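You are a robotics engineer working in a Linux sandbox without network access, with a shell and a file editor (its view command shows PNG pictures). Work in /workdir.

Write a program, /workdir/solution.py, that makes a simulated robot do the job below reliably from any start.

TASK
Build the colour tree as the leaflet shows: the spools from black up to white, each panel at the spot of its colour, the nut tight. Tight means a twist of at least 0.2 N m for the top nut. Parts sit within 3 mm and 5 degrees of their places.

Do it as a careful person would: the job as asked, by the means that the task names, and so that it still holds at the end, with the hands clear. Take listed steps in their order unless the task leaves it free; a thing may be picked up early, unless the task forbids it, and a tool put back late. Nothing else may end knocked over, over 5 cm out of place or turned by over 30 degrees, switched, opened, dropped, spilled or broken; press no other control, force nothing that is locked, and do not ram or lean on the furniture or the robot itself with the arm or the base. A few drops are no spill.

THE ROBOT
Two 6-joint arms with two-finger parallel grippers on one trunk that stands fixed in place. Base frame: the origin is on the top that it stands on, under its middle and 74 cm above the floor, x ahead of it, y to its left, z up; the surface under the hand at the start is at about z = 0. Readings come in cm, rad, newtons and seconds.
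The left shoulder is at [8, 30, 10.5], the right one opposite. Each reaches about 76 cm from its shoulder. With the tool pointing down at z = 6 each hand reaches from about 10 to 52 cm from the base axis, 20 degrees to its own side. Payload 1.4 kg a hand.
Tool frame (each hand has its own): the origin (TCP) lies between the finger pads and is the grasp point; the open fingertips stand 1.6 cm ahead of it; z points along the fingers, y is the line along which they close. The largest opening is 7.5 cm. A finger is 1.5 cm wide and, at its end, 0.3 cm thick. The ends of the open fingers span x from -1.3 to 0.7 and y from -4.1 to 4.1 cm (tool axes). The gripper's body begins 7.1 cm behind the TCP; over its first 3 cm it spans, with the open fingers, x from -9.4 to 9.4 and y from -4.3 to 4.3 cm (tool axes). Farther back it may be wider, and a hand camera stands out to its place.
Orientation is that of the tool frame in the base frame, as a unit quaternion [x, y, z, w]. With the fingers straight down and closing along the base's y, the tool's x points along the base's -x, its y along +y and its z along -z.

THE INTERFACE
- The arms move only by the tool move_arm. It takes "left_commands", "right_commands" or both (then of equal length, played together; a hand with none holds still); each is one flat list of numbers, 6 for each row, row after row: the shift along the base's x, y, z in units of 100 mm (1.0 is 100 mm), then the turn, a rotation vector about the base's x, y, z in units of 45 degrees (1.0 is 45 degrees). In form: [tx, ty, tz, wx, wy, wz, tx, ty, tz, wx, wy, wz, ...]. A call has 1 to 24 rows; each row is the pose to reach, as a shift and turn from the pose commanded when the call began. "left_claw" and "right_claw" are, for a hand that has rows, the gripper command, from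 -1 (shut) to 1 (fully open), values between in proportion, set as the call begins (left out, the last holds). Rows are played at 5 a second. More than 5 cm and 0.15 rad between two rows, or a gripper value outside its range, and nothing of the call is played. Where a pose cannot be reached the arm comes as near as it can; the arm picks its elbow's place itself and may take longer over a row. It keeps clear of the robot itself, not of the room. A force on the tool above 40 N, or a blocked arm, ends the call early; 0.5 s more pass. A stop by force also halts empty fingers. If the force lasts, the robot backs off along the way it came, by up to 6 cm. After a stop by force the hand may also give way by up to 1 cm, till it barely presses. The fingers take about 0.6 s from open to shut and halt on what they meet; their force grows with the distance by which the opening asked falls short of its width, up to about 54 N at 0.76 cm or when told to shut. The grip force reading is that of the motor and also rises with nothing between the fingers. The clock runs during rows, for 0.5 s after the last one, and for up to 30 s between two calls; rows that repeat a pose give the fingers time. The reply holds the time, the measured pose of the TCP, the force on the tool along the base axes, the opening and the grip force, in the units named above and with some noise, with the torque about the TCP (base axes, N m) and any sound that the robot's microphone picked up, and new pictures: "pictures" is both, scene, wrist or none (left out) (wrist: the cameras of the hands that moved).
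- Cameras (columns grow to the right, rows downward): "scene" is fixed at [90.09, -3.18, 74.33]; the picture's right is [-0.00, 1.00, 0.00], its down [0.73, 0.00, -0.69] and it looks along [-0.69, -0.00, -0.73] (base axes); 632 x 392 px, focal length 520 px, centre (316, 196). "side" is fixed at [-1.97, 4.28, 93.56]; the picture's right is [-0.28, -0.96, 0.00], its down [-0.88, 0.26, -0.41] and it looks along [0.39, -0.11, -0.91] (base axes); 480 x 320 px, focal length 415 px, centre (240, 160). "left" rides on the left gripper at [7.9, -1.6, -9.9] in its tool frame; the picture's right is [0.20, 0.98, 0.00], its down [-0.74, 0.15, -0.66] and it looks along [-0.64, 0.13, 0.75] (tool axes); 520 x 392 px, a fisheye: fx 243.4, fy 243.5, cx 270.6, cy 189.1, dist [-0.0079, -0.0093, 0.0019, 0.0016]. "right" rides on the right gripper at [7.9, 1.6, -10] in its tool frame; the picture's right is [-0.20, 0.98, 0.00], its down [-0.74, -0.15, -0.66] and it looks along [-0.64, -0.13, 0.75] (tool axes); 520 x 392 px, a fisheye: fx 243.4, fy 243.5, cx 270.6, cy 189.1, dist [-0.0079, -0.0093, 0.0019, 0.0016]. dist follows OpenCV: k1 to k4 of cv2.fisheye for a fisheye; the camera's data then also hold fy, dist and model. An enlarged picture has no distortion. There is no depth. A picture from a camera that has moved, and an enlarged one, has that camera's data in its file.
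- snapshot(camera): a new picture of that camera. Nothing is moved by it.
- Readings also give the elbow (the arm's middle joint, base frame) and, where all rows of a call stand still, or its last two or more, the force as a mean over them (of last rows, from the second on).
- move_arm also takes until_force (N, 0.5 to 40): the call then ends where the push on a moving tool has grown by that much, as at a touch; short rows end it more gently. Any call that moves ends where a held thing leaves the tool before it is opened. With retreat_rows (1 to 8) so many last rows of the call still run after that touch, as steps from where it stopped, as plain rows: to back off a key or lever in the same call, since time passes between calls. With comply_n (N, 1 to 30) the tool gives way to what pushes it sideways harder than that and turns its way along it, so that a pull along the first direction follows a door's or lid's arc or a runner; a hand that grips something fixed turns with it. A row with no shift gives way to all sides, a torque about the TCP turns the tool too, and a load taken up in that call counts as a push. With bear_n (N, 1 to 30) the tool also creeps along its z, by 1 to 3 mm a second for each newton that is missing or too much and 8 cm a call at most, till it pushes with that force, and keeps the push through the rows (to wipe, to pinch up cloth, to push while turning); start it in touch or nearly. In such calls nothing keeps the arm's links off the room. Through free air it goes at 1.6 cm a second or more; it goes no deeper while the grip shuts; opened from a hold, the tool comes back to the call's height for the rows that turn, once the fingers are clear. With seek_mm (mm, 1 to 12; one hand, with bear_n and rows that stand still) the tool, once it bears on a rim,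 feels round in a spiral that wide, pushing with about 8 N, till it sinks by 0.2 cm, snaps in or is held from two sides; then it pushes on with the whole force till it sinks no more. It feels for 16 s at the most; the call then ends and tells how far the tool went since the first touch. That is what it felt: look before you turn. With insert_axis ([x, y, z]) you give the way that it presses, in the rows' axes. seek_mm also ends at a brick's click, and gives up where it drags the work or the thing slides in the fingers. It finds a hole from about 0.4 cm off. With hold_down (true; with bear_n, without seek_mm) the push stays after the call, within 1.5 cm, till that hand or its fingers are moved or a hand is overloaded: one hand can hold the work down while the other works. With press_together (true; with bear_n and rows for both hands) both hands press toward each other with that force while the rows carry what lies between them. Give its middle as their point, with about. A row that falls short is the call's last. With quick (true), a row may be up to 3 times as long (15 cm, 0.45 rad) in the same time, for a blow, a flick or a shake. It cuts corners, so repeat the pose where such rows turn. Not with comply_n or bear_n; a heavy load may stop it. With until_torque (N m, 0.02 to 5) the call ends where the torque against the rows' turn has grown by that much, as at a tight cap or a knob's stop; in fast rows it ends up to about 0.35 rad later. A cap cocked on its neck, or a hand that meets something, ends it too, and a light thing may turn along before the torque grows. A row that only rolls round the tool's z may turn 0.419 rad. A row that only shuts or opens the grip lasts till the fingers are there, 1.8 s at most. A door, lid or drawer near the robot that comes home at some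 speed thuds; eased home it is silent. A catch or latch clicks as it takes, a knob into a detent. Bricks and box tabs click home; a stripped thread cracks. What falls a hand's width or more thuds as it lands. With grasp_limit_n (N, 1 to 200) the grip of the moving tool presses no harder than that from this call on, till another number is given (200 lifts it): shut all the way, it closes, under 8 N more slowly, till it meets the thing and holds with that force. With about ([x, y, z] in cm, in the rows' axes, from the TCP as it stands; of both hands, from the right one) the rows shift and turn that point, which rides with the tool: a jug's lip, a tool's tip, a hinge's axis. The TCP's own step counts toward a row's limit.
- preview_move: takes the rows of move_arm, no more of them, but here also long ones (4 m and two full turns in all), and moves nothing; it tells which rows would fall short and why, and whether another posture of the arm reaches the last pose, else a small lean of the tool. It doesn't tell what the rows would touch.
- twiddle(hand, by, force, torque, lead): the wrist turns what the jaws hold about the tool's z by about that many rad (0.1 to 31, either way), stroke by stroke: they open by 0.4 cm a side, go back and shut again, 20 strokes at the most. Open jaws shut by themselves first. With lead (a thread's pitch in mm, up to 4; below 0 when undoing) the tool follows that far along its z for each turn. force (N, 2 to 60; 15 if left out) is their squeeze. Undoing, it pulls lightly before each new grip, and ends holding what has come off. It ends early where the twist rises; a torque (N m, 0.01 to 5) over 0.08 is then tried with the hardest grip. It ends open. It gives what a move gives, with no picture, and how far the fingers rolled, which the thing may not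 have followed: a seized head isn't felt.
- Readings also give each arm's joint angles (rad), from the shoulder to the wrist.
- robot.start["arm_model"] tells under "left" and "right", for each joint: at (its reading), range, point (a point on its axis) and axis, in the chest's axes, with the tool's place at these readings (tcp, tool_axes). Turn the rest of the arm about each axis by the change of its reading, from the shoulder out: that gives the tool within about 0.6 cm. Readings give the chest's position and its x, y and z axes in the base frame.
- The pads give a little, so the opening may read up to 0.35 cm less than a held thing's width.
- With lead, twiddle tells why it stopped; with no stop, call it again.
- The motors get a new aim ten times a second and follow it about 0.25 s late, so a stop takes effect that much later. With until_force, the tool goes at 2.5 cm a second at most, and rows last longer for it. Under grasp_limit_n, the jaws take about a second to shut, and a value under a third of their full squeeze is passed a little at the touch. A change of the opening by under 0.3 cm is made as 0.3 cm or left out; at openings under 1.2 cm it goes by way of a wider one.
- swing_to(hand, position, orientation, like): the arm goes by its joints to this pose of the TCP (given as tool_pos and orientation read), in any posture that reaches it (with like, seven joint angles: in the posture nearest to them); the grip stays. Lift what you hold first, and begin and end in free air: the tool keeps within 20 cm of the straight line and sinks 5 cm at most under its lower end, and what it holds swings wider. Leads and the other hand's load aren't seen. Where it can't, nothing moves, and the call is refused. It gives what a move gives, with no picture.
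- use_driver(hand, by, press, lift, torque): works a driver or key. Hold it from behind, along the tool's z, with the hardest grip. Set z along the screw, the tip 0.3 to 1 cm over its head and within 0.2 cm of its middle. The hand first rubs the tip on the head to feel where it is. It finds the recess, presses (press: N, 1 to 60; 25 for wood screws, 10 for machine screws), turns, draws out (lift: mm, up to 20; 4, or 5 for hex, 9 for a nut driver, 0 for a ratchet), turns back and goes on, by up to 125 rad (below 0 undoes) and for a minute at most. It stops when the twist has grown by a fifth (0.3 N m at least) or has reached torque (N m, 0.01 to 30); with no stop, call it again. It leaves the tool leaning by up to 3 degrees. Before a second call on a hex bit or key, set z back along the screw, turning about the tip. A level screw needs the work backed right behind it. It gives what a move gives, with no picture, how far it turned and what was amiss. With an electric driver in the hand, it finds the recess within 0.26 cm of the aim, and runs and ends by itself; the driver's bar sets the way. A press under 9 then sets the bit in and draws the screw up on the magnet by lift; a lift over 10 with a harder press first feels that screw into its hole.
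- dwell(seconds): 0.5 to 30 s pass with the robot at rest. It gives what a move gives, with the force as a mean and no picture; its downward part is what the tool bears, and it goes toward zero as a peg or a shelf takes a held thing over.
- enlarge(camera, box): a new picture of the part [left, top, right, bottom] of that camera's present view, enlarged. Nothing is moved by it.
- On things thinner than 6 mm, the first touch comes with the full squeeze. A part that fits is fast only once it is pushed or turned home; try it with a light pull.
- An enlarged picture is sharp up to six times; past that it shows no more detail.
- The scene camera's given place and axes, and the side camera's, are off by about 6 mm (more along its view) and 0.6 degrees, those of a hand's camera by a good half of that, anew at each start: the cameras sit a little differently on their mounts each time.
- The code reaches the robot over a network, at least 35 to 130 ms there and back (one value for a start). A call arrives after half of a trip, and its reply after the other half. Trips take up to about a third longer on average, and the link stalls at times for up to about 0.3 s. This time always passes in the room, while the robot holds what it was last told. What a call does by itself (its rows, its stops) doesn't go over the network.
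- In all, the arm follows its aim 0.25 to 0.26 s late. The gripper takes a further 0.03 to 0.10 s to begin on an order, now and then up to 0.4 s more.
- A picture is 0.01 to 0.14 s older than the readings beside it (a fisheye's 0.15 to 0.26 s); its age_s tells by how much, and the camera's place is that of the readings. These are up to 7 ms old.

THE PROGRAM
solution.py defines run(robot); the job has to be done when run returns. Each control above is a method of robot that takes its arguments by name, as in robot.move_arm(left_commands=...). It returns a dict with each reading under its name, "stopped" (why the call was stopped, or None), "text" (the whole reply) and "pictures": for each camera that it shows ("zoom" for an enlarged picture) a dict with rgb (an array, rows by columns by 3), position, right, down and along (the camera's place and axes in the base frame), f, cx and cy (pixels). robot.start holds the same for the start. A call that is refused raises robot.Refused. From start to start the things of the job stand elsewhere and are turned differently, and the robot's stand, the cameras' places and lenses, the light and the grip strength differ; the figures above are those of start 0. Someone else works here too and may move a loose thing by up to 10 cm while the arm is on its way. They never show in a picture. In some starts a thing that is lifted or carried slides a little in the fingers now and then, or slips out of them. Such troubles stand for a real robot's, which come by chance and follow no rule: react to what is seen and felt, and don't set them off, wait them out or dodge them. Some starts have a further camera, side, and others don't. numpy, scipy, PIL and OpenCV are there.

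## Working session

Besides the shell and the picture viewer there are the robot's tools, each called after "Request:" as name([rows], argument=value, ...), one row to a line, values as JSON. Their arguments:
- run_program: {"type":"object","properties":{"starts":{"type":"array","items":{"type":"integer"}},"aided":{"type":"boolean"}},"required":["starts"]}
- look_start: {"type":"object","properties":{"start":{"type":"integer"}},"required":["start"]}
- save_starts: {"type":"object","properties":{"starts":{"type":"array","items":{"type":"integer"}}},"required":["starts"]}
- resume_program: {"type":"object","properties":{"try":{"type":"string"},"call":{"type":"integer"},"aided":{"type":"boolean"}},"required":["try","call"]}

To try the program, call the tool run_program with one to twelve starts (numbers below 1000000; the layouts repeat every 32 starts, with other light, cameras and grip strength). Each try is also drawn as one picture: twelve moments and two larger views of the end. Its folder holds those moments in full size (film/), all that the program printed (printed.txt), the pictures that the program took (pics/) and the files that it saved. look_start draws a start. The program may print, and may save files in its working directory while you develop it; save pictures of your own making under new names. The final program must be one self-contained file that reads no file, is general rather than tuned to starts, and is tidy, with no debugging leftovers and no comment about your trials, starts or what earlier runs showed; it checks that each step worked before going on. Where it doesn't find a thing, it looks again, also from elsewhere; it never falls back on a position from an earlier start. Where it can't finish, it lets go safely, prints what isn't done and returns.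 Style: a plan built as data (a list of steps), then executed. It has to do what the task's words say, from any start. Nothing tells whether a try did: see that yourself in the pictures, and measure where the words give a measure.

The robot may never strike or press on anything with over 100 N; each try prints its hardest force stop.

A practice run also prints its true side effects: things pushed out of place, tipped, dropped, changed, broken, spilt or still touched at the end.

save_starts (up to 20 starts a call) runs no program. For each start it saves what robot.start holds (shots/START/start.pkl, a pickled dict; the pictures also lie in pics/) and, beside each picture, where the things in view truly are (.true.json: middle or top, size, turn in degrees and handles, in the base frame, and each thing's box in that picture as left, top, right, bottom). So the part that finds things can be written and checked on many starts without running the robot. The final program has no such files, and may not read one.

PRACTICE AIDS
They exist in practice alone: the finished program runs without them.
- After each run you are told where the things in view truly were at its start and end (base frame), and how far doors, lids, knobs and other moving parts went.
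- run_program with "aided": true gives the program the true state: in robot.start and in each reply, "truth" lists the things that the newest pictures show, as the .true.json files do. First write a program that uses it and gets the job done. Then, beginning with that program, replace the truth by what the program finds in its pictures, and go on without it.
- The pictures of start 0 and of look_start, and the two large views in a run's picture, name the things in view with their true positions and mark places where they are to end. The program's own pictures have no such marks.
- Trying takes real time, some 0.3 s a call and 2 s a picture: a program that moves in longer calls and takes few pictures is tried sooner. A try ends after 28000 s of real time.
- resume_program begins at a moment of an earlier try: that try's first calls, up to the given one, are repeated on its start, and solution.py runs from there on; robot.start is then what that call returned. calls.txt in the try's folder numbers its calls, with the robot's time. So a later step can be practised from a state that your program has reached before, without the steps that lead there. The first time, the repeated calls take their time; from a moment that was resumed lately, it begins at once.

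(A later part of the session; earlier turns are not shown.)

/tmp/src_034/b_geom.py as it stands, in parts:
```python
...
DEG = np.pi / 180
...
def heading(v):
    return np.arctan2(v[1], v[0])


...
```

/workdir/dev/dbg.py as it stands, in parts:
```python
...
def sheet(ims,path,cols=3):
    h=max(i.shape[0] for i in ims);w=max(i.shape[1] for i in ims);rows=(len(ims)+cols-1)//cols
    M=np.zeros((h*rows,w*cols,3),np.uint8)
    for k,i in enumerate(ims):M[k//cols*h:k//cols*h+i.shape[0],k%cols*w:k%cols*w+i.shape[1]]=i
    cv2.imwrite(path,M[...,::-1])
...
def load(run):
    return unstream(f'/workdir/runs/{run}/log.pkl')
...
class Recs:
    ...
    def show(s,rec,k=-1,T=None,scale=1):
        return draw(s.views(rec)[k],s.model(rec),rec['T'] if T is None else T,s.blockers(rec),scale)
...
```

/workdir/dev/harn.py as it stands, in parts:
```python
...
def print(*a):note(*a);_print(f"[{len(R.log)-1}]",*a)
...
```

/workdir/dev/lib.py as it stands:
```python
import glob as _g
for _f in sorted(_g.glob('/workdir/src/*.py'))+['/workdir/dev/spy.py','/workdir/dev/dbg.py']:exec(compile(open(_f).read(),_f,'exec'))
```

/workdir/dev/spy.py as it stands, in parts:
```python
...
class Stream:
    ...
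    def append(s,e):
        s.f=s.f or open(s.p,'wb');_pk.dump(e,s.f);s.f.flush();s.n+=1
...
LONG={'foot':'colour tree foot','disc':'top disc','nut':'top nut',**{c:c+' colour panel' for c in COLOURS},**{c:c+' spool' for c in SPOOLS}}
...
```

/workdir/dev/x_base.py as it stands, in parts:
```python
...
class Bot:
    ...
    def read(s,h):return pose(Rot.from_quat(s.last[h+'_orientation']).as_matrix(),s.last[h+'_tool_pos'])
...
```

Request:
run_program(starts=[36,38,41,66,70,76,77,79], aided=true)

```text
start 36: the program ran to its end; ended at 2117 s after 1985 calls; force stops 0; side effects: none; picture: runs/035_start36/film.png
truly, at the start (base frame, cm): colour tree foot middle [37.7, 8.6, 8.2], turned -178.0 degrees; black spool middle [14.7, -5.1, 1.2], turned -122.0 degrees; dark grey spool middle [28.6, 24.6, 1.2], turned 165.0 degrees; middle grey spool middle [17.2, -17.8, 1.2], turned 153.0 degrees; light grey spool middle [18.3, 8.5, 1.2], turned -176.0 degrees; white spool middle [16.8, 26.5, 1.2], turned 107.0 degrees; red colour panel middle [39.1, -14.8, 7.4], turned -16.0 degrees; orange colour panel middle [43.1, 32.6, 7.4], turned -6.0 degrees; yellow colour panel middle [37.4, -20.7, 7.4], turned -16.0 degrees; green colour panel middle [40.8, -8.8, 7.4], turned -16.0 degrees; blue colour panel middle [42.5, 26.4, 7.4], turned -5.0 degrees; purple colour panel middle [43.7, 38.7, 7.4], turned -6.0 degrees; top disc middle [27.0, 33.5, 0.4], turned 82.0 degrees; top nut middle [25.2, -23.5, 0.9], turned 153.0 degrees; slotted stand middle [41.8, 32.5, 1.1], turned -5.0 degrees; slotted stand middle [37.8, -14.7, 1.1], turned -16.0 degrees
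truly, at the end (base frame, cm): colour tree foot middle [37.7, 8.6, 8.2], turned -178.0 degrees; black spool middle [37.6, 8.6, 3.8], turned -50.0 degrees; dark grey spool middle [37.6, 8.6, 6.2], turned 53.0 degrees; middle grey spool middle [37.6, 8.6, 8.6], turned -157.0 degrees; light grey spool middle [37.7, 8.6, 11.0], turned 138.0 degrees; white spool middle [37.7, 8.6, 13.3], turned 11.0 degrees; red colour panel middle [31.8, 8.2, 7.8], turned -178.0 degrees; orange colour panel middle [34.9, 3.4, 7.8], turned -118.0 degrees; yellow colour panel middle [40.8, 3.6, 7.8], turned -58.0 degrees; green colour panel middle [43.5, 8.8, 7.8], turned 2.0 degrees; blue colour panel middle [40.4, 13.7, 7.8], turned 62.0 degrees; purple colour panel middle [34.6, 13.5, 7.8], turned 122.0 degrees; top disc middle [37.7, 8.5, 14.9], turned 84.0 degrees; top nut middle [37.7, 8.6, 16.2], turned -134.0 degrees; flat brush middle [27.2, -75.6, 17.1], turned 97.0 degrees; slotted stand middle [42.2, 32.5, 1.1], turned -6.0 degrees
[842] Trouble with "put the purple panel in its slot": the right arm cannot reach
[960] Trouble with "put the purple panel in its slot": something is in the way of the right hand
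[1060] Trouble with "put the purple panel in its slot": the right arm was stopped in row 4 (right hand): the arm was blocked (forearm on something outside); the commanded pose is now the measured one
[1985] The colour tree is built.

start 38: the program ran to its end; ended at 1263 s after 633 calls; force stops 0; side effects: none; picture: runs/035_start38/film.png
truly, at the start (base frame, cm): colour tree foot middle [20.6, -5.8, 8.2], turned 175.0 degrees; black spool middle [13.9, -18.6, 1.2], turned 44.0 degrees; dark grey spool middle [45.7, -7.9, 1.2], turned -57.0 degrees; middle grey spool middle [23.5, -31.2, 1.2], turned 22.0 degrees; light grey spool middle [35.6, -16.1, 1.2], turned -100.0 degrees; white spool middle [20.9, 8.8, 1.2], turned -25.0 degrees; red colour panel middle [43.6, -36.8, 7.4], turned 0.0 degrees; orange colour panel middle [42.6, 21.4, 7.4], turned 13.0 degrees; yellow colour panel middle [43.6, -43.0, 7.4], turned 0.0 degrees; green colour panel middle [43.6, -30.3, 7.4], turned 0.0 degrees; blue colour panel middle [44.0, 15.4, 7.4], turned 13.0 degrees; purple colour panel middle [41.3, 27.5, 7.4], turned 13.0 degrees; top disc middle [5.5, 12.8, 0.4], turned 105.0 degrees; top nut middle [19.5, -49.2, 0.9], turned -46.0 degrees; slotted stand middle [42.4, -36.8, 1.1], turned 0.0 degrees; slotted stand middle [41.5, 20.9, 1.1], turned 13.0 degrees
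truly, at the end (base frame, cm): colour tree foot middle [20.6, -5.8, 8.2], turned 175.0 degrees; black spool middle [20.6, -5.8, 3.8], turned 33.0 degrees; dark grey spool middle [47.6, -6.4, 1.7], turned -72.0 degrees; middle grey spool middle [23.5, -31.2, 1.2], turned 22.0 degrees; light grey spool middle [35.6, -16.1, 1.2], turned -100.0 degrees; white spool middle [20.9, 8.8, 1.2], turned -25.0 degrees; red colour panel middle [43.6, -36.8, 7.4], turned 0.0 degrees; orange colour panel middle [42.6, 21.4, 7.4], turned 13.0 degrees; yellow colour panel middle [43.6, -43.0, 7.4], turned 0.0 degrees; green colour panel middle [43.6, -30.3, 7.4], turned 0.0 degrees; blue colour panel middle [44.0, 15.4, 7.4], turned 13.0 degrees; purple colour panel middle [41.3, 27.5, 7.4], turned 13.0 degrees; top disc middle [5.5, 12.8, 0.4], turned 105.0 degrees; top nut middle [19.5, -49.2, 0.9], turned -46.0 degrees; slotted stand middle [42.4, -36.8, 1.1], turned 0.0 degrees; slotted stand middle [41.5, 20.9, 1.1], turned 13.0 degrees
[142] Trouble with "put the dark grey spool on the rod": the right arm was stopped in row 4 (right hand): the held thing left the tool; the commanded pose is now the measured one
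[271] Trouble with "put the dark grey spool on the rod": it is not to be found
[394] Trouble with "put the dark grey spool on the rod": it is not to be found
[512] Trouble with "put the dark grey spool on the rod": it is not to be found
[633] Trouble with "put the dark grey spool on the rod": it is not to be found
[633] Not done: put the dark grey spool on the rod; put the middle grey spool on the rod; put the light grey spool on the rod; put the white spool on the rod; put the yellow panel in its slot; put the orange panel in its slot; put the red panel in its slot; put the purple panel in its slot; put the blue panel in its slot; put the green panel in its slot; put the disc on the rod; screw the nut on tight; see that the red panel still stands upright; see that the orange panel still stands upright; see that the yellow panel still stands upright; see that the green panel still stands upright; see that the blue panel still stands upright; see that the purple panel still stands upright; clear the hands

start 41: the program ran to its end; ended at 2006 s after 2163 calls; force stops 0; side effects: none; picture: runs/035_start41/film.png
truly, at the start (base frame, cm): colour tree foot middle [34.0, 6.9, 8.2], turned 87.0 degrees; black spool middle [28.4, -8.4, 1.2], turned -79.0 degrees; dark grey spool middle [14.7, 5.0, 1.2], turned -141.0 degrees; middle grey spool middle [24.0, -20.9, 1.2], turned 13.0 degrees; light grey spool middle [20.9, -2.5, 1.2], turned 144.0 degrees; white spool middle [21.0, 7.1, 1.2], turned -41.0 degrees; red colour panel middle [44.4, -16.7, 7.4], turned 28.0 degrees; orange colour panel middle [44.8, 26.8, 7.4], turned -24.0 degrees; yellow colour panel middle [47.3, -22.2, 7.4], turned 28.0 degrees; green colour panel middle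 [41.5, -11.2, 7.4], turned 28.0 degrees; blue colour panel middle [42.4, 21.1, 7.4], turned -24.0 degrees; purple colour panel middle [47.4, 32.6, 7.3], turned -24.0 degrees; top disc middle [38.0, 45.1, 0.4], turned 51.0 degrees; top nut middle [16.0, -22.4, 0.9], turned 123.0 degrees; slotted stand middle [43.6, 27.1, 1.1], turned -24.0 degrees; slotted stand middle [43.4, -17.5, 1.1], turned 28.0 degrees
truly, at the end (base frame, cm): colour tree foot middle [34.0, 6.9, 8.2], turned 87.0 degrees; black spool middle [33.9, 6.9, 3.8], turned -161.0 degrees; dark grey spool middle [33.9, 7.0, 6.2], turned -41.0 degrees; middle grey spool middle [33.9, 6.9, 8.6], turned 14.0 degrees; light grey spool middle [33.9, 6.9, 11.0], turned 62.0 degrees; white spool middle [33.9, 6.9, 13.4], turned -76.0 degrees; red colour panel middle [34.2, 12.8, 7.8], turned 87.0 degrees; orange colour panel middle [29.0, 10.0, 7.8], turned 147.0 degrees; yellow colour panel middle [28.8, 4.2, 7.8], turned -152.0 degrees; green colour panel middle [41.5, -11.2, 7.4], turned 28.0 degrees; blue colour panel middle [34.7, 28.1, 0.3], turned -57.0 degrees; purple colour panel middle [39.2, 9.6, 7.8], turned 28.0 degrees; top disc middle [38.0, 45.1, 0.4], turned 51.0 degrees; top nut middle [16.0, -22.4, 0.9], turned 123.0 degrees; slotted stand middle [43.9, 27.1, 1.1], turned -23.0 degrees
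[1067] Trouble with "put the blue panel in its slot": it does not go in
[1359] Trouble with "put the blue panel in its slot": it does not go in
[1751] Trouble with "put the blue panel in its slot": it does not go in
[2093] Trouble with "put the blue panel in its slot": it does not go in
[2155] Trouble with "put the blue panel in its slot": the left arm was stopped in row 21 (left hand): the held thing left the tool; the commanded pose is now the measured one
[2163] Not done: put the blue panel in its slot; put the green panel in its slot; put the disc on the rod; screw the nut on tight; see that the red panel still stands upright; see that the orange panel still stands upright; see that the yellow panel still stands upright; see that the green panel still stands upright; see that the blue panel still stands upright; see that the purple panel still stands upright; clear the hands

start 66: the program ran to its end; ended at 1755 s after 1662 calls; force stops 0; side effects: none; picture: runs/035_start66/film.png
truly, at the start (base frame, cm): colour tree foot middle [37.4, 19.3, 8.2], turned 78.0 degrees; black spool middle [18.8, 1.1, 1.2], turned -24.0 degrees; dark grey spool middle [16.5, 29.0, 1.2], turned 12.0 degrees; middle grey spool middle [20.2, -13.1, 1.2], turned -97.0 degrees; light grey spool middle [28.8, 5.1, 1.2], turned -96.0 degrees; white spool middle [30.9, 34.5, 1.2], turned 122.0 degrees; red colour panel middle [41.8, -5.3, 7.4], turned 0.0 degrees; orange colour panel middle [41.5, 44.3, 7.4], turned -4.0 degrees; yellow colour panel middle [41.8, -11.4, 7.4], turned 0.0 degrees; green colour panel middle [41.8, 0.9, 7.4], turned 0.0 degrees; blue colour panel middle [41.1, 38.1, 7.4], turned -4.0 degrees; purple colour panel middle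 [41.9, 50.5, 7.4], turned -4.0 degrees; top disc middle [12.2, 48.2, 0.4], turned -82.0 degrees; top nut middle [14.1, -6.5, 0.9], turned 57.0 degrees; slotted stand middle [40.2, 44.1, 1.1], turned -4.0 degrees; leaflet middle [59.8, 12.2, 13.3], turned -93.0 degrees
truly, at the end (base frame, cm): colour tree foot middle [37.4, 19.3, 8.2], turned 78.0 degrees; black spool middle [37.3, 19.3, 3.8], turned 50.0 degrees; dark grey spool middle [37.3, 19.3, 6.2], turned 61.0 degrees; middle grey spool middle [37.4, 19.3, 8.6], turned -23.0 degrees; light grey spool middle [37.4, 19.4, 10.9], turned -166.0 degrees; white spool middle [37.4, 19.3, 13.3], turned 64.0 degrees; red colour panel middle [38.6, 25.1, 7.8], turned 78.0 degrees; orange colour panel middle [33.1, 23.3, 7.8], turned 138.0 degrees; yellow colour panel middle [31.8, 17.7, 7.8], turned -162.0 degrees; green colour panel middle [36.1, 13.5, 7.8], turned -103.0 degrees; blue colour panel middle [41.6, 15.2, 7.8], turned -42.0 degrees; purple colour panel middle [43.0, 21.1, 7.8], turned 17.0 degrees; top disc middle [37.4, 19.3, 14.9], turned -125.0 degrees; top nut middle [25.3, 23.6, 1.3], turned -121.0 degrees; flat brush middle [27.2, -65.6, 17.1], turned 97.0 degrees; flat brush middle [26.2, -66.1, 16.8], turned 98.0 degrees
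[137] Trouble with "put the dark grey spool on the rod": it is not where it was
[1277] Trouble with "screw the nut on tight": the left arm was stopped in row 7 (left hand): the held thing left the tool; the commanded pose is now the measured one
[1383] Trouble with "screw the nut on tight": the cameras do not see it where it should be
[1391] Trouble with "screw the nut on tight": the left arm was stopped in row 10 (left hand): the held thing left the tool; the commanded pose is now the measured one
[1529] Trouble with "screw the nut on tight": it is not to be found
[1662] Trouble with "screw the nut on tight": it is not to be found
[1662] Not done: screw the nut on tight; see that the red panel still stands upright; see that the orange panel still stands upright; see that the yellow panel still stands upright; see that the green panel still stands upright; see that the blue panel still stands upright; see that the purple panel still stands upright; clear the hands

start 70: the program ran to its end; ended at 1463 s after 1507 calls; force stops 1, the hardest at 40 N; side effects: none; picture: runs/035_start70/film.png
truly, at the start (base frame, cm): colour tree foot middle [20.6, -5.8, 8.2], turned 175.0 degrees; black spool middle [13.9, -18.6, 1.2], turned 44.0 degrees; dark grey spool middle [45.7, -7.9, 1.2], turned -57.0 degrees; middle grey spool middle [23.5, -31.2, 1.2], turned 22.0 degrees; light grey spool middle [35.6, -16.1, 1.2], turned -100.0 degrees; white spool middle [20.9, 8.8, 1.2], turned -25.0 degrees; red colour panel middle [43.6, -36.8, 7.4], turned 0.0 degrees; orange colour panel middle [42.6, 21.4, 7.4], turned 13.0 degrees; yellow colour panel middle [43.6, -43.0, 7.4], turned 0.0 degrees; green colour panel middle [43.6, -30.2, 7.3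], turned 0.0 degrees; blue colour panel middle [44.0, 15.4, 7.4], turned 13.0 degrees; purple colour panel middle [41.3, 27.5, 7.4], turned 13.0 degrees; top disc middle [5.5, 12.8, 0.4], turned 105.0 degrees; top nut middle [19.5, -49.2, 0.9], turned -46.0 degrees; slotted stand middle [42.4, -36.8, 1.1], turned 0.0 degrees; slotted stand middle [41.5, 20.9, 1.1], turned 13.0 degrees
truly, at the end (base frame, cm): colour tree foot middle [20.6, -5.8, 8.2], turned 175.0 degrees; black spool middle [20.6, -5.9, 3.8], turned 31.0 degrees; dark grey spool middle [20.6, -5.8, 6.2], turned 16.0 degrees; middle grey spool middle [20.6, -5.8, 8.6], turned 158.0 degrees; light grey spool middle [20.6, -5.8, 11.0], turned -97.0 degrees; white spool middle [20.6, -5.8, 13.4], turned 0.0 degrees; red colour panel middle [14.7, -5.3, 7.8], turned 175.0 degrees; orange colour panel middle [17.2, -10.6, 7.8], turned -126.0 degrees; yellow colour panel middle [23.0, -11.2, 7.8], turned -66.0 degrees; green colour panel middle [26.5, -6.4, 7.8], turned -5.0 degrees; blue colour panel middle [24.2, -1.1, 7.8], turned 55.0 degrees; purple colour panel middle [18.2, -0.5, 7.8], turned 115.0 degrees; top disc middle [5.5, 12.8, 0.4], turned 105.0 degrees; top nut middle [19.5, -49.2, 0.9], turned -46.0 degrees; slotted stand middle [42.5, -36.8, 1.1], turned 0.0 degrees; slotted stand middle [41.6, 20.9, 1.1], turned 12.0 degrees
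[1188] Trouble with "put the disc on the rod": something is in the way of the left hand
[1195] Trouble with "put the disc on the rod": the left arm was stopped in row 9 (left hand): the force on the tool passed its limit at 40 N (the readings are from after the stop); the commanded pose is now the measured one
[1297] Trouble with "put the disc on the rod": something is in the way of the right hand
[1402] Trouble with "put the disc on the rod": something is in the way of the right hand
[1505] Trouble with "put the disc on the rod": something is in the way of the right hand
[1507] Not done: put the disc on the rod; screw the nut on tight; see that the red panel still stands upright; see that the orange panel still stands upright; see that the yellow panel still stands upright; see that the green panel still stands upright; see that the blue panel still stands upright; see that the purple panel still stands upright; clear the hands

start 76: the program ran to its end; ended at 2532 s after 2549 calls; force stops 0; side effects: none; picture: runs/035_start76/film.png
truly, at the start (base frame, cm): colour tree foot middle [38.7, 21.2, 8.2], turned 173.0 degrees; black spool middle [21.3, 3.1, 1.2], turned 62.0 degrees; dark grey spool middle [18.0, 32.6, 1.2], turned 160.0 degrees; middle grey spool middle [13.0, -1.8, 1.2], turned 52.0 degrees; light grey spool middle [19.7, 22.4, 1.2], turned 12.0 degrees; white spool middle [18.6, 40.7, 1.2], turned -118.0 degrees; red colour panel middle [39.4, 0.1, 7.4], turned 31.0 degrees; orange colour panel middle [38.3, 43.3, 7.4], turned 5.0 degrees; yellow colour panel middle [42.6, -5.2, 7.4], turned 31.0 degrees; green colour panel middle [36.2, 5.4, 7.4], turned 31.0 degrees; blue colour panel middle [38.8, 37.1, 7.4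], turned 5.0 degrees; purple colour panel middle [37.7, 49.5, 7.4], turned 5.0 degrees; top disc middle [31.2, 62.5, 0.4], turned 71.0 degrees; top nut middle [22.0, -10.4, 0.9], turned 86.0 degrees; slotted stand middle [37.0, 43.0, 1.1], turned 5.0 degrees; leaflet middle [59.6, 15.2, 13.3], turned -91.0 degrees
truly, at the end (base frame, cm): colour tree foot middle [38.7, 21.2, 8.2], turned 173.0 degrees; black spool middle [38.6, 21.2, 3.8], turned 142.0 degrees; dark grey spool middle [38.6, 21.2, 6.2], turned 125.0 degrees; middle grey spool middle [38.6, 21.2, 8.6], turned 141.0 degrees; light grey spool middle [38.6, 21.2, 11.0], turned 102.0 degrees; white spool middle [38.6, 21.2, 13.3], turned 106.0 degrees; red colour panel middle [32.8, 21.8, 7.8], turned 173.0 degrees; orange colour panel middle [35.2, 16.5, 7.8], turned -127.0 degrees; yellow colour panel middle [41.0, 15.7, 7.8], turned -67.0 degrees; green colour panel middle [44.5, 20.5, 7.8], turned -6.0 degrees; blue colour panel middle [42.2, 25.9, 7.8], turned 53.0 degrees; purple colour panel middle [36.3, 26.7, 7.8], turned 113.0 degrees; top disc middle [38.6, 21.2, 14.9], turned 41.0 degrees; top nut middle [38.7, 21.2, 16.2], turned 172.0 degrees; flat brush middle [27.2, -65.6, 17.1], turned 97.0 degrees; flat brush middle [26.2, -66.1, 16.8], turned 98.0 degrees
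[138] Trouble with "put the dark grey spool on the rod": it is not where it was
[881] Trouble with "put the red panel in its slot": it does not come to rest over its place
[1461] Trouble with "put the blue panel in its slot": it does not come to rest over its place
[1906] Trouble with "put the blue panel in its slot": it does not go in
[2549] The colour tree is built.

start 77: the program ran to its end; ended at 1688 s after 1490 calls; force stops 0; side effects: none; picture: runs/035_start77/film.png
truly, at the start (base frame, cm): colour tree foot middle [41.4, 23.7, 8.2], turned 88.0 degrees; black spool middle [22.1, 2.8, 1.2], turned 8.0 degrees; dark grey spool middle [28.3, 49.4, 1.2], turned 167.0 degrees; middle grey spool middle [20.2, -3.7, 1.2], turned -85.0 degrees; light grey spool middle [37.6, 11.8, 1.2], turned 105.0 degrees; white spool middle [31.6, 39.7, 1.2], turned -93.0 degrees; red colour panel middle [43.0, -4.7, 7.4], turned 24.0 degrees; orange colour panel middle [43.4, 46.9, 7.4], turned -14.0 degrees; yellow colour panel middle [45.5, -10.3, 7.4], turned 24.0 degrees; green colour panel middle [40.4, 1.0, 7.4], turned 24.0 degrees; blue colour panel middle [41.9, 41.1, 7.3], turned -14.0 degrees; purple colour panel middle [45.0, 52.9, 7.4], turned -14.0 degrees; top disc middle [10.8, 49.9, 0.4], turned 155.0 degrees; top nut middle [13.7, -8.8, 0.9], turned 66.0 degrees; slotted stand middle [41.9, -5.4, 1.1], turned 24.0 degrees; slotted stand middle [42.2, 47.0, 1.1], turned -14.0 degrees
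truly, at the end (base frame, cm): colour tree foot middle [41.4, 23.7, 8.2], turned 88.0 degrees; black spool middle [41.4, 23.7, 3.8], turned 94.0 degrees; dark grey spool middle [41.4, 23.7, 6.2], turned 145.0 degrees; middle grey spool middle [41.4, 23.7, 8.6], turned 1.0 degrees; light grey spool middle [41.4, 23.7, 11.0], turned 40.0 degrees; white spool middle [41.4, 23.7, 13.3], turned -103.0 degrees; red colour panel middle [41.6, 29.6, 7.8], turned 88.0 degrees; orange colour panel middle [36.5, 26.9, 7.8], turned 148.0 degrees; yellow colour panel middle [36.2, 21.0, 7.8], turned -152.0 degrees; green colour panel middle [41.2, 17.8, 7.8], turned -92.0 degrees; blue colour panel middle [46.4, 20.6, 7.8], turned -32.0 degrees; purple colour panel middle [46.6, 26.4, 7.8], turned 27.0 degrees; top disc middle [41.4, 23.7, 14.9], turned 42.0 degrees; top nut middle [41.4, 23.7, 16.2], turned -136.0 degrees; flat brush middle [27.2, -65.6, 17.1], turned 97.0 degrees; flat brush middle [26.2, -66.1, 16.8], turned 98.0 degrees
[333] Trouble with "put the white spool on the rod": the cameras do not see it where it should be
[1490] The colour tree is built.

start 79: the simulator could not run this start; take another
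```

```bash
cd /workdir && export OMP_NUM_THREADS=1 OPENBLAS_NUM_THREADS=1; sort -k2 -n /tmp/mon.txt | tail -2; python3 dev/mv.py 035 2>&1 | cut -c1-170; awk '/> put the dark/,/regain/' runs/035_start38/notes.txt | cut -c1-150; sed -n 135,145p runs/035_start38/calls.txt
```

```text
06:56:36 3583 21.3/337/-u 18.4/363/-u 15.0/420/-u 
06:58:36 3670 23.3/370/-u 18.0/415/-u 14.6/464/-u 
035_start36 off: []
  [765-766] red colour panel [31.8  8.   7.7]->[31.8  8.6  7.8] yaw -178.0->-178.0 tilt 2 hand 1->1
  [1060] stopped in row 4 (right hand): the arm was blocked (forearm on something outside); the com
035_start38 off: 12
  [142] stopped in row 4 (right hand): the held thing left the tool; the commanded pose is now the
  [141-142] dark grey spool [45.7 -7.8  4.4]->[47.6 -6.4  1.7] yaw -57.0->-72.0 tilt 90 hand 2->16 was held
035_start41 off: 4
  [2155] stopped in row 21 (left hand): the held thing left the tool; the commanded pose is now the
  [2154-2155] blue colour panel [19.9  9.5 17. ]->[34.7 28.   0.6] yaw -57.0->-57.0 tilt 90 hand 7->30 was held
035_start66 off: ['yellow 0.23/2', 'blue 0.24/2', 'nut 19.71/90']
  [134-135] dark grey spool [16.5 29.   1.2]->[15.7 20.3  1.2] yaw 12.0->10.0 tilt 0 hand 23->9
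  [1277] stopped in row 7 (left hand): the held thing left the tool; the commanded pose is now the 
  [1391] stopped in row 10 (left hand): the held thing left the tool; the commanded pose is now the
  [1390-1391] top nut [25.4 40.5 36. ]->[25.3 23.6  1.3] yaw -126.0->-121.0 tilt 90 hand 2->23 was held
035_start70 off: ['blue 0.25/2', 'disc 28.06/0', 'nut 46.05/0']
  [1195] stopped in row 9 (left hand): the force on the tool passed its limit at 40 N (the readings
035_start76 off: []
  [135-136] dark grey spool [18.  32.6  1.2]->[24.2 25.   1.2] yaw 160.0->174.0 tilt 0 hand 13->13
035_start77 off: []

[128] > put the dark grey spool on the rod
[134]  loc r 0.75/196 [-0.2 -0.2 -0.1] err[-0.09 -0.33 -0.13] tilt 0.1/0
[141]  loc r 0.69/176 [-0.   0.   0.1] err[-0.03 -0.32 -0.  ] tilt 0.2/0
[142] Trouble with "put the dark grey spool on the rod": the right arm was stopped in row 4 (right hand): the held thing left the tool; the commanded 
[142] regain
135 191.1 s move_arm
136 192.5 s move_arm
137 193.5 s move_arm
138 195.5 s move_arm
139 197.5 s move_arm
140 197.6 s snapshot
141 197.7 s enlarge
142 199.7 s move_arm
143 200.9 s move_arm
144 202.2 s move_arm
145 204.6 s move_arm
```

```bash
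cd /workdir && export OMP_NUM_THREADS=1 OPENBLAS_NUM_THREADS=1 && cat > dev/calls.py <<'E'
# calls.py RUN a b [thing]
exec(open('/workdir/dev/lib.py').read())
a,b=int(sys.argv[2]),int(sys.argv[3]);th=LONG.get(sys.argv[4]) if len(sys.argv)>4 else None
with open(f'/workdir/runs/{sys.argv[1]}/log.pkl','rb') as f:
  for i in range(b+1):
    n,k,r=pickle.load(f)
    if i<a or not isinstance(r,dict):continue
    t=[t for t in r.get('truth') or [] if t['name']==th];t=f"{t[0]['centre']} {t[0]['yaw']:.0f}/{t[0]['tilt']}" if t else ''
    if n=='move_arm':
        s='left' if 'left_commands' in k else 'right';c=k[s+'_commands']
        print(i,s[0],len(c)//6,np.round(np.array(c[-6:])*[10,10,10,45,45,45],1).tolist(),k.get(s+'_claw',''),'|',r[s+'_tool_pos'],np.round(r[s+'_contact_force']).astype(int).tolist(),r[s+'_gripper_width'],r[s+'_gripper_force'],t,(r['stopped'] or '')[:70])
    elif n=='snapshot':print(i,n,k.get('camera'),t)
E
awk '/> screw/,0' runs/035_start66/notes.txt | cut -c1-170 | head -20; python3 dev/calls.py 035_start66 1252 1282 nut;  python3 dev/calls.py 035_start66 1378 1392 nut; python3 dev/calls.py 035_start38 137 143 "dark grey"
```

```text
[1267] > screw the nut on tight
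[1272]  loc l 0.71/174 [-0.   0.  -0.1] err[ 0.11 -0.23 -0.18] tilt 0.3/0
[1277] Trouble with "screw the nut on tight": the left arm was stopped in row 7 (left hand): the held thing left the tool; the commanded pose is now the measured one
[1277] regain
[1362] survey foot [ 0.  -0.2] -0.5 nut 0.4 base [[0.3, -0.5], [-0.5, -0.2]] t 1300
[1368]  loc l 0.47/176 [ 0.5  0.6 -0.2] err[ 0.61  0.33 -0.24] tilt 0.2/180
[1374]  loc l 0.42/165 [-0.5 -0.4 -0.1] err[ 0.24  0.19 -0.23] tilt 5.2/179
[1383] watch failed 0.67/977 0.69/992 0.38/284 0.35/105 0.35/105 0.38/284
[1383] Trouble with "screw the nut on tight": the cameras do not see it where it should be
[1383] regain
[1391] Trouble with "screw the nut on tight": the left arm was stopped in row 10 (left hand): the held thing left the tool; the commanded pose is now the measured one
[1391] regain
[1529] survey foot [ 0.  -0.2] -0.5 nut MISSING base [[0.3, -0.5], [-0.5, -0.2]] t 1554
[1529] Trouble with "screw the nut on tight": it is not to be found
[1529] regain
[1662] survey foot [ 0.  -0.2] -0.5 nut MISSING base [[0.2, -0.5], [-0.5, -0.2]] t 1755
[1662] Trouble with "screw the nut on tight": it is not to be found
[1662] Not done: screw the nut on tight; see that the red panel still stands upright; see that the orange panel still stands upright; see that the yellow panel still stan
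[1662] cpu 288
1255 l 6 [0.0, 0.0, -1.1, 0.0, 0.0, 0.0]  | [37.08, 19.63, 17.5] [2, -1, 1] 5.44 25.8 [14.1, -6.5, 0.9] 57/0 
1256 snapshot left [14.1, -6.5, 0.9] 57/0
1260 l 2 [-0.1, -0.0, -0.6, -0.1, -1.0, 0.1]  | [36.97, 19.54, 16.88] [3, 0, 1] 5.44 26.0 [14.1, -6.5, 0.9] 57/0 
1261 l 2 [0.0, 0.0, 0.0, 0.0, 0.0, 0.0] 1.0 | [37.03, 19.48, 16.91] [0, 0, -1] 7.5 0.2 [14.1, -6.5, 0.9] 57/0 
1262 l 7 [-1.8, 1.8, 3.3, 0.2, -0.1, 0.0]  | [35.71, 21.35, 20.16] [0, 0, -2] 7.5 0.0 [14.1, -6.5, 0.9] 57/0 
1263 snapshot left [14.1, -6.5, 0.9] 57/0
1269 l 2 [0.0, 0.0, 0.0, 0.0, 0.0, 0.0] 0.33333333333333326 | [35.66, 21.36, 20.36] [0, -1, 0] 4.99 0.1 [14.1, -6.5, 0.9] 57/0 
1270 l 22 [-20.7, -25.7, -11.9, -7.0, -1.3, -77.2]  | [14.95, -4.24, 8.58] [0, 0, 2] 4.99 0.1 [14.1, -6.5, 0.9] 57/0 
1271 snapshot left [14.1, -6.5, 0.9] 57/0
1273 l 5 [-0.1, -0.2, -3.2, -0.8, -0.1, -0.7]  | [14.78, -4.46, 5.24] [0, 0, 1] 4.99 0.1 [14.1, -6.5, 0.9] 57/0 
1274 l 4 [-1.0, -1.8, -2.1, 0.1, 0.1, -0.1]  | [13.44, -6.25, 3.32] [-1, 0, 1] 4.99 0.0 [14.1, -6.5, 0.9] 57/0 
1275 l 2 [0.3, 0.0, -0.1, 0.7, -0.0, 1.3]  | [13.7, -6.18, 3.11] [-1, 0, 1] 4.99 0.0 [14.1, -6.5, 0.9] 57/0 
1276 l 2 [0.0, 0.0, 0.0, 0.0, 0.0, 0.0] -1.0 | [13.89, -6.4, 3.11] [-2, 3, -1] 2.7 25.8 [14.1, -6.6, 0.9] 57/0 
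1277 l 7 [0.1, 0.1, 3.5, 0.0, -0.0, 0.0]  | [13.94, -6.23, 6.43] [1, -1, 0] 0.0 10.9 [18.1, -9.1, 0.9] 59/180 stopped in row 7 (left hand): the held thing left the tool; the comman
1278 r 2 [0.0, 0.0, 0.0, 0.0, 0.0, 0.0] 0.20533333333333315 | [24.54, -39.69, 36.16] [0, 0, 0] 4.53 0.0 [18.1, -9.1, 0.9] 59/180 
1279 l 2 [0.0, 0.0, 0.0, 0.0, 0.0, 0.0] -0.6 | [13.92, -6.23, 6.42] [0, 0, 0] 1.5 0.1 [18.1, -9.1, 0.9] 59/180 
1280 l 8 [2.0, 3.3, 4.0, -0.1, -0.2, 0.2]  | [16.12, -3.0, 10.27] [2, -2, 0] 1.5 0.0 [18.1, -9.1, 0.9] 59/180 
1281 l 24 [14.8, 34.6, 25.4, -13.5, -14.0, 113.2]  | [31.11, 31.48, 36.07] [0, 0, -2] 1.5 0.1 [18.1, -9.1, 0.9] 59/180 
1282 l 7 [-6.0, 7.7, 1.3, -5.8, -1.5, 31.8]  | [25.0, 39.36, 37.36] [0, 0, -1] 1.5 0.1 [18.1, -9.1, 0.9] 59/180 
1384 r 2 [0.0, 0.0, 0.0, 0.0, 0.0, 0.0] 0.6080000000000001 | [24.46, -39.74, 35.84] [0, 0, -2] 6.03 0.1 [37.8, 19.5, 19.2] -128/174 
1385 l 4 [-0.0, -0.1, 2.5, -0.3, 0.1, -0.5]  | [36.54, 18.76, 22.79] [-2, 2, -2] 2.5 24.6 [37.8, 19.5, 21.7] -128/174 
1386 l 11 [-11.7, 20.6, 14.2, 14.0, -23.6, -1.2]  | [24.43, 39.36, 36.68] [0, -1, 1] 2.5 25.0 [25.4, 40.5, 36.0] -126/161 
1387 snapshot side [25.4, 40.5, 36.0] -126/161
1391 l 13 [-1.1, -15.0, -13.9, -47.6, 28.7, -11.9]  | [25.75, 27.6, 23.86] [0, 1, 1] 0.0 40.8 [25.3, 23.6, 1.3] -121/90 stopped in row 10 (left hand): the held thing left the tool; the comma
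1392 r 2 [0.0, 0.0, 0.0, 0.0, 0.0, 0.0] 1.0 | [24.46, -39.74, 35.89] [0, 0, -1] 7.5 0.0 [25.3, 23.6, 1.3] -121/90 
137 r 2 [-0.0, 0.2, 0.0, -0.1, -0.0, 1.4]  | [44.99, -6.84, 2.97] [1, 2, 1] 5.81 0.0 [45.7, -7.9, 1.2] -57/0 
138 r 2 [0.0, 0.0, 0.0, 0.0, 0.0, 0.0] -1.0 | [45.02, -6.82, 2.98] [-1, -1, -1] 3.46 24.1 [45.7, -7.9, 1.2] -57/0 
139 r 7 [-0.0, -0.1, 3.5, -0.1, 0.0, 0.0]  | [45.09, -6.8, 6.24] [0, 0, -2] 3.46 23.9 [45.7, -7.8, 4.4] -57/0 
140 snapshot right [45.7, -7.8, 4.4] -57/0
142 r 19 [-25.7, 2.2, 14.7, 0.6, 0.5, 29.7]  | [47.37, -5.21, 17.52] [2, 1, 0] 0.42 0.0 [47.6, -6.4, 1.7] -72/90 stopped in row 4 (right hand): the held thing left the tool; the comma
143 l 2 [0.0, 0.0, 0.0, 0.0, 0.0, 0.0] 0.992 | [23.59, 39.67, 35.66] [0, 0, 1] 7.45 0.0 [47.6, -6.4, 1.7] -72/90 
```

```bash
cd /workdir && export OMP_NUM_THREADS=1 OPENBLAS_NUM_THREADS=1 && awk '/> put the blue/,0' runs/035_start41/notes.txt | cut -c1-110 | head -34;  awk '/> put the blue/,0' runs/035_start41/notes.txt | grep -v " w " | cut -c1-130 | tail -22 | head -16; awk '/> put the red/,/> put the purple/' runs/035_start76/notes.txt | cut -c1-110 | head -30
```

```text
[791] > put the blue panel in its slot
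[798]  look l 0.57/282 [-0.1 -0.1 -0.1] err[ 0.17  0.02 -0.18] tilt 2.8/2 yaw -0.5
[800]  look ss 0.77/90 [ 0.  -0.   0.1] err[ 0.2  -0.07 -0.09] tilt 2.2/2 yaw 0.1
[802]  loc l 0.68/228 [-0.  -0.2  0.2] err[ 0.13 -0.2   0.02] tilt 2.3/2 yaw -0.1
[808]  empty True 0.97/30 cant 0.1
[809]  look ss 0.85/90 [ 0.1  0.1 -0.1] err[ 0.17 -0.17 -0.01] tilt 1.0/1 yaw -0.5
[811]  loc l 0.66/220 [ 0.   0.1 -0. ] err[ 0.05 -0.17  0.1 ] tilt 1.0/1 yaw -0.7
[823]   w 0.55/694 2 [ 1.66 -0.1   3.1 ] [-0.   0.1 -0.6] Fz 0
[833]   w 0.31/45 2 [-0.39  0.14  1.93] [0.4 0.9 0.1] Fz 1
[842]   w 0.28/60 2 [-0.09  0.07  2.  ] [0.7 1.  1.8] Fz 1
[851]   w 0.13/24 2 [-0.    0.16  1.59] [ 0.1 -0.   1. ] Fz 1
[860]   w 0.23/24 2 [-0.03  0.17  1.88] [ 0.2 -0.   0.9] Fz 1
[869]   w 0.26/54 2 [0.06 0.05 1.98] [ 0.1 -0.2  0.9] Fz 2
[878]   w 0.19/39 2 [0.01 0.01 1.81] [ 0.1 -0.1  0.9] Fz 2
[887]   w 0.10/27 2 [-0.06  0.01  1.63] [0.5 0.1 0.8] Fz 12
[898]   w 0.25/21 2 [-0.42  0.05  1.82] [-0.2  1.1  0.5] Fz 1
[907]   w 0.28/31 2 [-0.07 -0.01  1.92] [-0.2  1.2  0.6] Fz 1
[916]   w 0.29/36 2 [0.05 0.04 1.94] [-0.1  1.1  0.5] Fz 1
[925]   w 0.09/27 2 [-0.08  0.03  1.64] [-0.1  0.8  0.5] Fz 13
[936]   w 0.27/18 2 [-0.41  0.07  1.72] [-0.3  1.1  0.5] Fz 0
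[945]   w 0.24/54 2 [0.2  0.01 2.1 ] [-0.1  0.8  0.4] Fz 1
[954]   w 0.21/36 2 [-0.01  0.06  1.64] [-0.   1.1  0.3] Fz 1
[963]   w 0.25/54 2 [ 0.16 -0.01  2.09] [-0.1  0.8  0.3] Fz 1
[972]   w 0.23/33 2 [ 0.01 -0.01  1.72] [-0.2  1.   0.3] Fz 1
[981]   w 0.28/39 2 [ 0.06 -0.03  1.84] [-0.3  1.   0.4] Fz 1
[990]   w 0.25/24 2 [ 0.1  -0.01  1.6 ] [-0.4  0.3  0.1] Fz 11
[1001]   w 0.21/30 2 [-0.43 -0.14  1.82] [-0.3  0.9 -0. ] Fz 1
[1010]   w 0.29/47 2 [-0.04 -0.2   2.09] [-0.3  0.8  0.3] Fz 1
[1019]   w 0.24/24 2 [-0.01  0.04  1.79] [-0.1  0.8  0.3] Fz 2
[1028]   w 0.23/21 2 [0.09 0.06 1.6 ] [-0.2  0.2  0.1] Fz 12
[1039]   w 0.18/33 2 [-0.42  0.05  1.83] [-0.3  0.9  0.1] Fz 2
[1048]   w 0.29/39 2 [-0.16 -0.05  2.02] [0.  0.9 0.2] Fz 1
[1057]   w 0.20/39 2 [-0.06 -0.03  1.78] [0.1 1.1 0.2] Fz 1
[1066]   w 0.10/30 2 [-0.01 -0.01  1.6 ] [-0.1  0.4 -0.1] Fz 13
[1067] regain
[1155] survey foot [ 0. -0.] 0.3 gre 0.1/-0 dis 0.3 nut 0.3 base [[1.1, 0.1], [0.3, 0.1]] t 1129
[1161]  look rss 0.57/306 0.47/143 0.61/74 [ 0.3 -0.1 -0. ] err[ 0.1   0.06 -0.02] tilt 29.3/29 yaw 0.5
[1165]  look ss 0.56/144 0.61/74 [-0. -0.  0.] err[0.08 0.04 0.02] tilt 29.3/29 yaw 0.1
[1167]  loc l 0.76/218 [-0.1 -0.1  0. ] err[ 0.05 -0.04  0.01] tilt 29.3/29 yaw -0.3
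[1359] Trouble with "put the blue panel in its slot": it does not go in
[1359] regain
[1448] survey foot [ 0. -0.] 0.3 gre 0.2/0 dis 0.4 nut 0.2 base [[1.1, 0.0], [0.3, 0.1]] t 1406
[1454]  look rss 0.55/318 0.57/149 0.63/73 [ 0.2  0.1 -0.3] err[0.13 0.08 0.04] tilt 22.5/22 yaw -0.2
[1458]  look ss 0.57/149 0.63/73 [-0. -0.  0.] err[ 0.02  0.06 -0.01] tilt 22.5/22 yaw -0.3
[1460]  loc l 0.80/216 [ 0.  -0.1  0.1] err[ 0.06 -0.06  0.08] tilt 22.5/22 yaw -0.7
[1751] Trouble with "put the blue panel in its slot": it does not go in
[1751] regain
[1836] survey foot [ 0. -0.] 0.3 gre 0.3/0 dis 0.4 nut 0.2 base [[1.1, 0.1], [0.4, 0.1]] t 1716
[1841]  look rss 0.55/324 0.56/151 [ 0.4 -0.5 -0.2] err[ 0.26  0.02 -0.06] tilt 20.3/20 yaw -0.7
[1845]  look ss 0.56/150 0.60/73 [-0.1  0.   0.1] err[0.14 0.08 0.07] tilt 20.3/20 yaw -0.7
[753] > put the red panel in its slot
[760]  look r 0.66/244 [-0.   0.2  0. ] err[ 0.36  0.26 -0.07] tilt 1.8/2 yaw -1.2
[764]  look ss 0.90/99 0.67/79 [ 0.  -0.2 -0.1] err[ 0.36  0.1  -0.17] tilt 2.3/2 yaw -0.3
[766]  loc r 0.66/182 [ 0.2 -0.3  0.2] err[0.5  0.01 0.09] tilt 2.3/2 yaw -0.4
[772]  empty True 0.99/22 cant 0.3
[773]  look ss 0.92/107 [-0.1 -0.1 -0.2] err[ 0.34  0.05 -0.02] tilt 0.7/1 yaw 0.3
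[775]  loc r 0.79/120 [ 0.1 -0.1  0.1] err[0.56 0.01 0.21] tilt 0.8/1 yaw 0.3
[776]  look ss 0.91/107 [-0.2  0.  -0.3] err[ 0.36  0.03 -0.05] tilt 0.8/1 yaw 0.2
[778]  loc r 0.70/130 [-0.1 -0.  -0. ] err[ 0.49 -0.02  0.2 ] tilt 0.9/1 yaw 0.3
[781]  look ss 0.81/109 [-0.3  0.1  0. ] err[0.24 0.08 0.14] tilt 39.3/39 yaw 0.4
[783]  loc r 0.76/122 [-0.   0.1  0. ] err[0.46 0.08 0.12] tilt 39.3/39 yaw 0.4
[785]  look ss 0.81/80 [-0.2  0.   0. ] err[0.23 0.09 0.2 ] tilt 39.3/39 yaw 0.2
[787]  loc l 0.72/222 [-0.3 -0.2 -0.2] err[ 0.21 -0.15 -0.07] tilt 39.4/39 yaw 0.3
[794]  look ss 0.68/100 [ 0.2  0.2 -0. ] err[ 0.31  0.08 -0.13] tilt 39.0/39 yaw 0.0
[796]  loc l 0.74/130 [0.  0.1 0. ] err[ 0.15 -0.   -0.09] tilt 39.1/39 yaw 0.0
[808]   w 0.67/245 2 [ 1.82 -0.31  2.6 ] [-0.6 -0.5 -0.7] Fz 1
[818]   w 0.64/450 2 [ 0.21 -0.22  2.22] [-0.3 -0.4 -0.1] Fz 1
[827]   w 0.55/461 2 [-0.03  0.06  1.84] [-0.3 -0.4 -0.5] Fz 1
[836]   w 0.58/461 2 [0.05 0.07 1.91] [-0.2 -0.5 -0.4] Fz 0
[845]   w 0.53/234 2 [-0.07 -0.1   1.8 ] [-0.6 -0.3  0.3] Fz 1
[854]   w 0.53/237 2 [ 0.03 -0.15  1.78] [-0.8 -0.4  0.3] Fz 2
[863]   w 0.55/231 2 [-0.04  0.1   2.01] [-0.5 -0.4  0. ] Fz 0
[872]   w 0.52/238 2 [0.06 0.08 1.72] [-0.6 -0.5  0.1] Fz 1
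[881]   w 0.57/455 2 [0.08 0.1  1.99] [-0.4 -0.5 -0.3] Fz 1
[881] Trouble with "put the red panel in its slot": it does not come to rest over its place
[881] regain
[964] survey foot [0.2 0.1] 0.5 gre 0.1/-0 blu 0.7/0 pur 0.7/-0 dis 0.4 nut 0.1 base [[1.2, 0.2], [1.9, -0.1]]
[969]  look rss 0.66/268 0.58/62 [-0.1 -0.1 -0.1] err[0.13 0.11 0.  ] tilt 29.4/29 yaw -0.2
[973]  look ss 0.64/88 0.57/62 [-0.   0.   0.2] err[0.1  0.1  0.15] tilt 29.7/29 yaw 0.1
[975]  loc l 0.71/130 [ 0.1 -0.   0.2] err[0.2  0.09 0.16] tilt 29.7/29 yaw -0.0
```

```bash
cd /workdir && export OMP_NUM_THREADS=1 OPENBLAS_NUM_THREADS=1 && cat > dev/m31.py <<'E'
# m31.py RUN a b name : the fits of a thing between two calls, last two views of each
exec(open('/workdir/dev/lib.py').read())
R=Recs(sys.argv[1]);ims=[];a,b=int(sys.argv[2]),int(sys.argv[3])
for rec in R.r:
    if a<=rec['call']<=b:
        cam=R.log[rec['views'][0][0]][1]['camera'];t=rec['truth']
        print(rec['call'],cam,rec['name'],round(rec['support'],2),rec['T'][:3,3],round(heading(rec['T'][:3,0])/DEG,1),t and (t['centre'],t['yaw'],t['tilt']))
        if rec['name']==sys.argv[4]:
            for k in (-2,-1):ims.append(cv2.resize(R.show(rec,k%len(rec['views'])),(520,392)))
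sheet(ims[:6],'/tmp/a.png',2)
E
python3 dev/m31.py 035_start41 880 887 blue; python3 dev/calls.py 035_start41 870 890 blue
```

```text
883 left foot 0.5 [34.    6.89 -0.15] 87.3 ([34.0, 6.9, 8.2], 87.0, 0)
887 right foot 0.73 [34.01  6.86  0.02] 87.3 ([34.0, 6.9, 8.2], 87.0, 0)
887 right blue 0.58 [37.25  4.8   2.71] -31.9 ([38.8, 3.7, 9.4], -34.0, 1)
887 left blue 0.1 [37.26  4.82  2.7 ] -31.9 ([38.8, 3.7, 9.4], -34.0, 1)
870 l 10 [-0.1, -0.0, -0.1, 0.0, 0.0, 0.0]  | [37.04, 4.12, 16.58] [1, -2, 2] 0.4 52.2 [38.9, 3.6, 9.6] -34/1 
871 snapshot left [38.9, 3.6, 9.6] -34/1
875 snapshot right [38.9, 3.6, 9.6] -34/1
879 l 6 [0.0, 0.0, -0.9, 0.0, 0.0, 0.0]  | [37.02, 4.18, 16.22] [-2, 1, 12] 0.4 51.8 [38.8, 3.7, 9.4] -34/1 
880 snapshot left [38.8, 3.7, 9.4] -34/1
884 snapshot right [38.8, 3.7, 9.4] -34/1
888 l 3 [0.0, 0.0, 1.5, 0.0, 0.0, 0.0]  | [37.33, 3.86, 17.47] [-3, 1, -2] 0.4 52.7 [39.2, 3.3, 10.5] -34/1 
889 l 2 [-0.0, 0.4, 0.4, -0.1, -0.0, -0.8]  | [37.27, 4.18, 17.63] [-2, 1, -3] 0.4 52.2 [39.0, 3.5, 10.6] -35/1 
890 l 10 [0.0, 0.0, -1.0, 0.0, 0.0, 0.0]  | [37.08, 4.46, 16.58] [2, -2, 1] 0.4 51.9 [38.7, 3.8, 9.5] -35/1 
```

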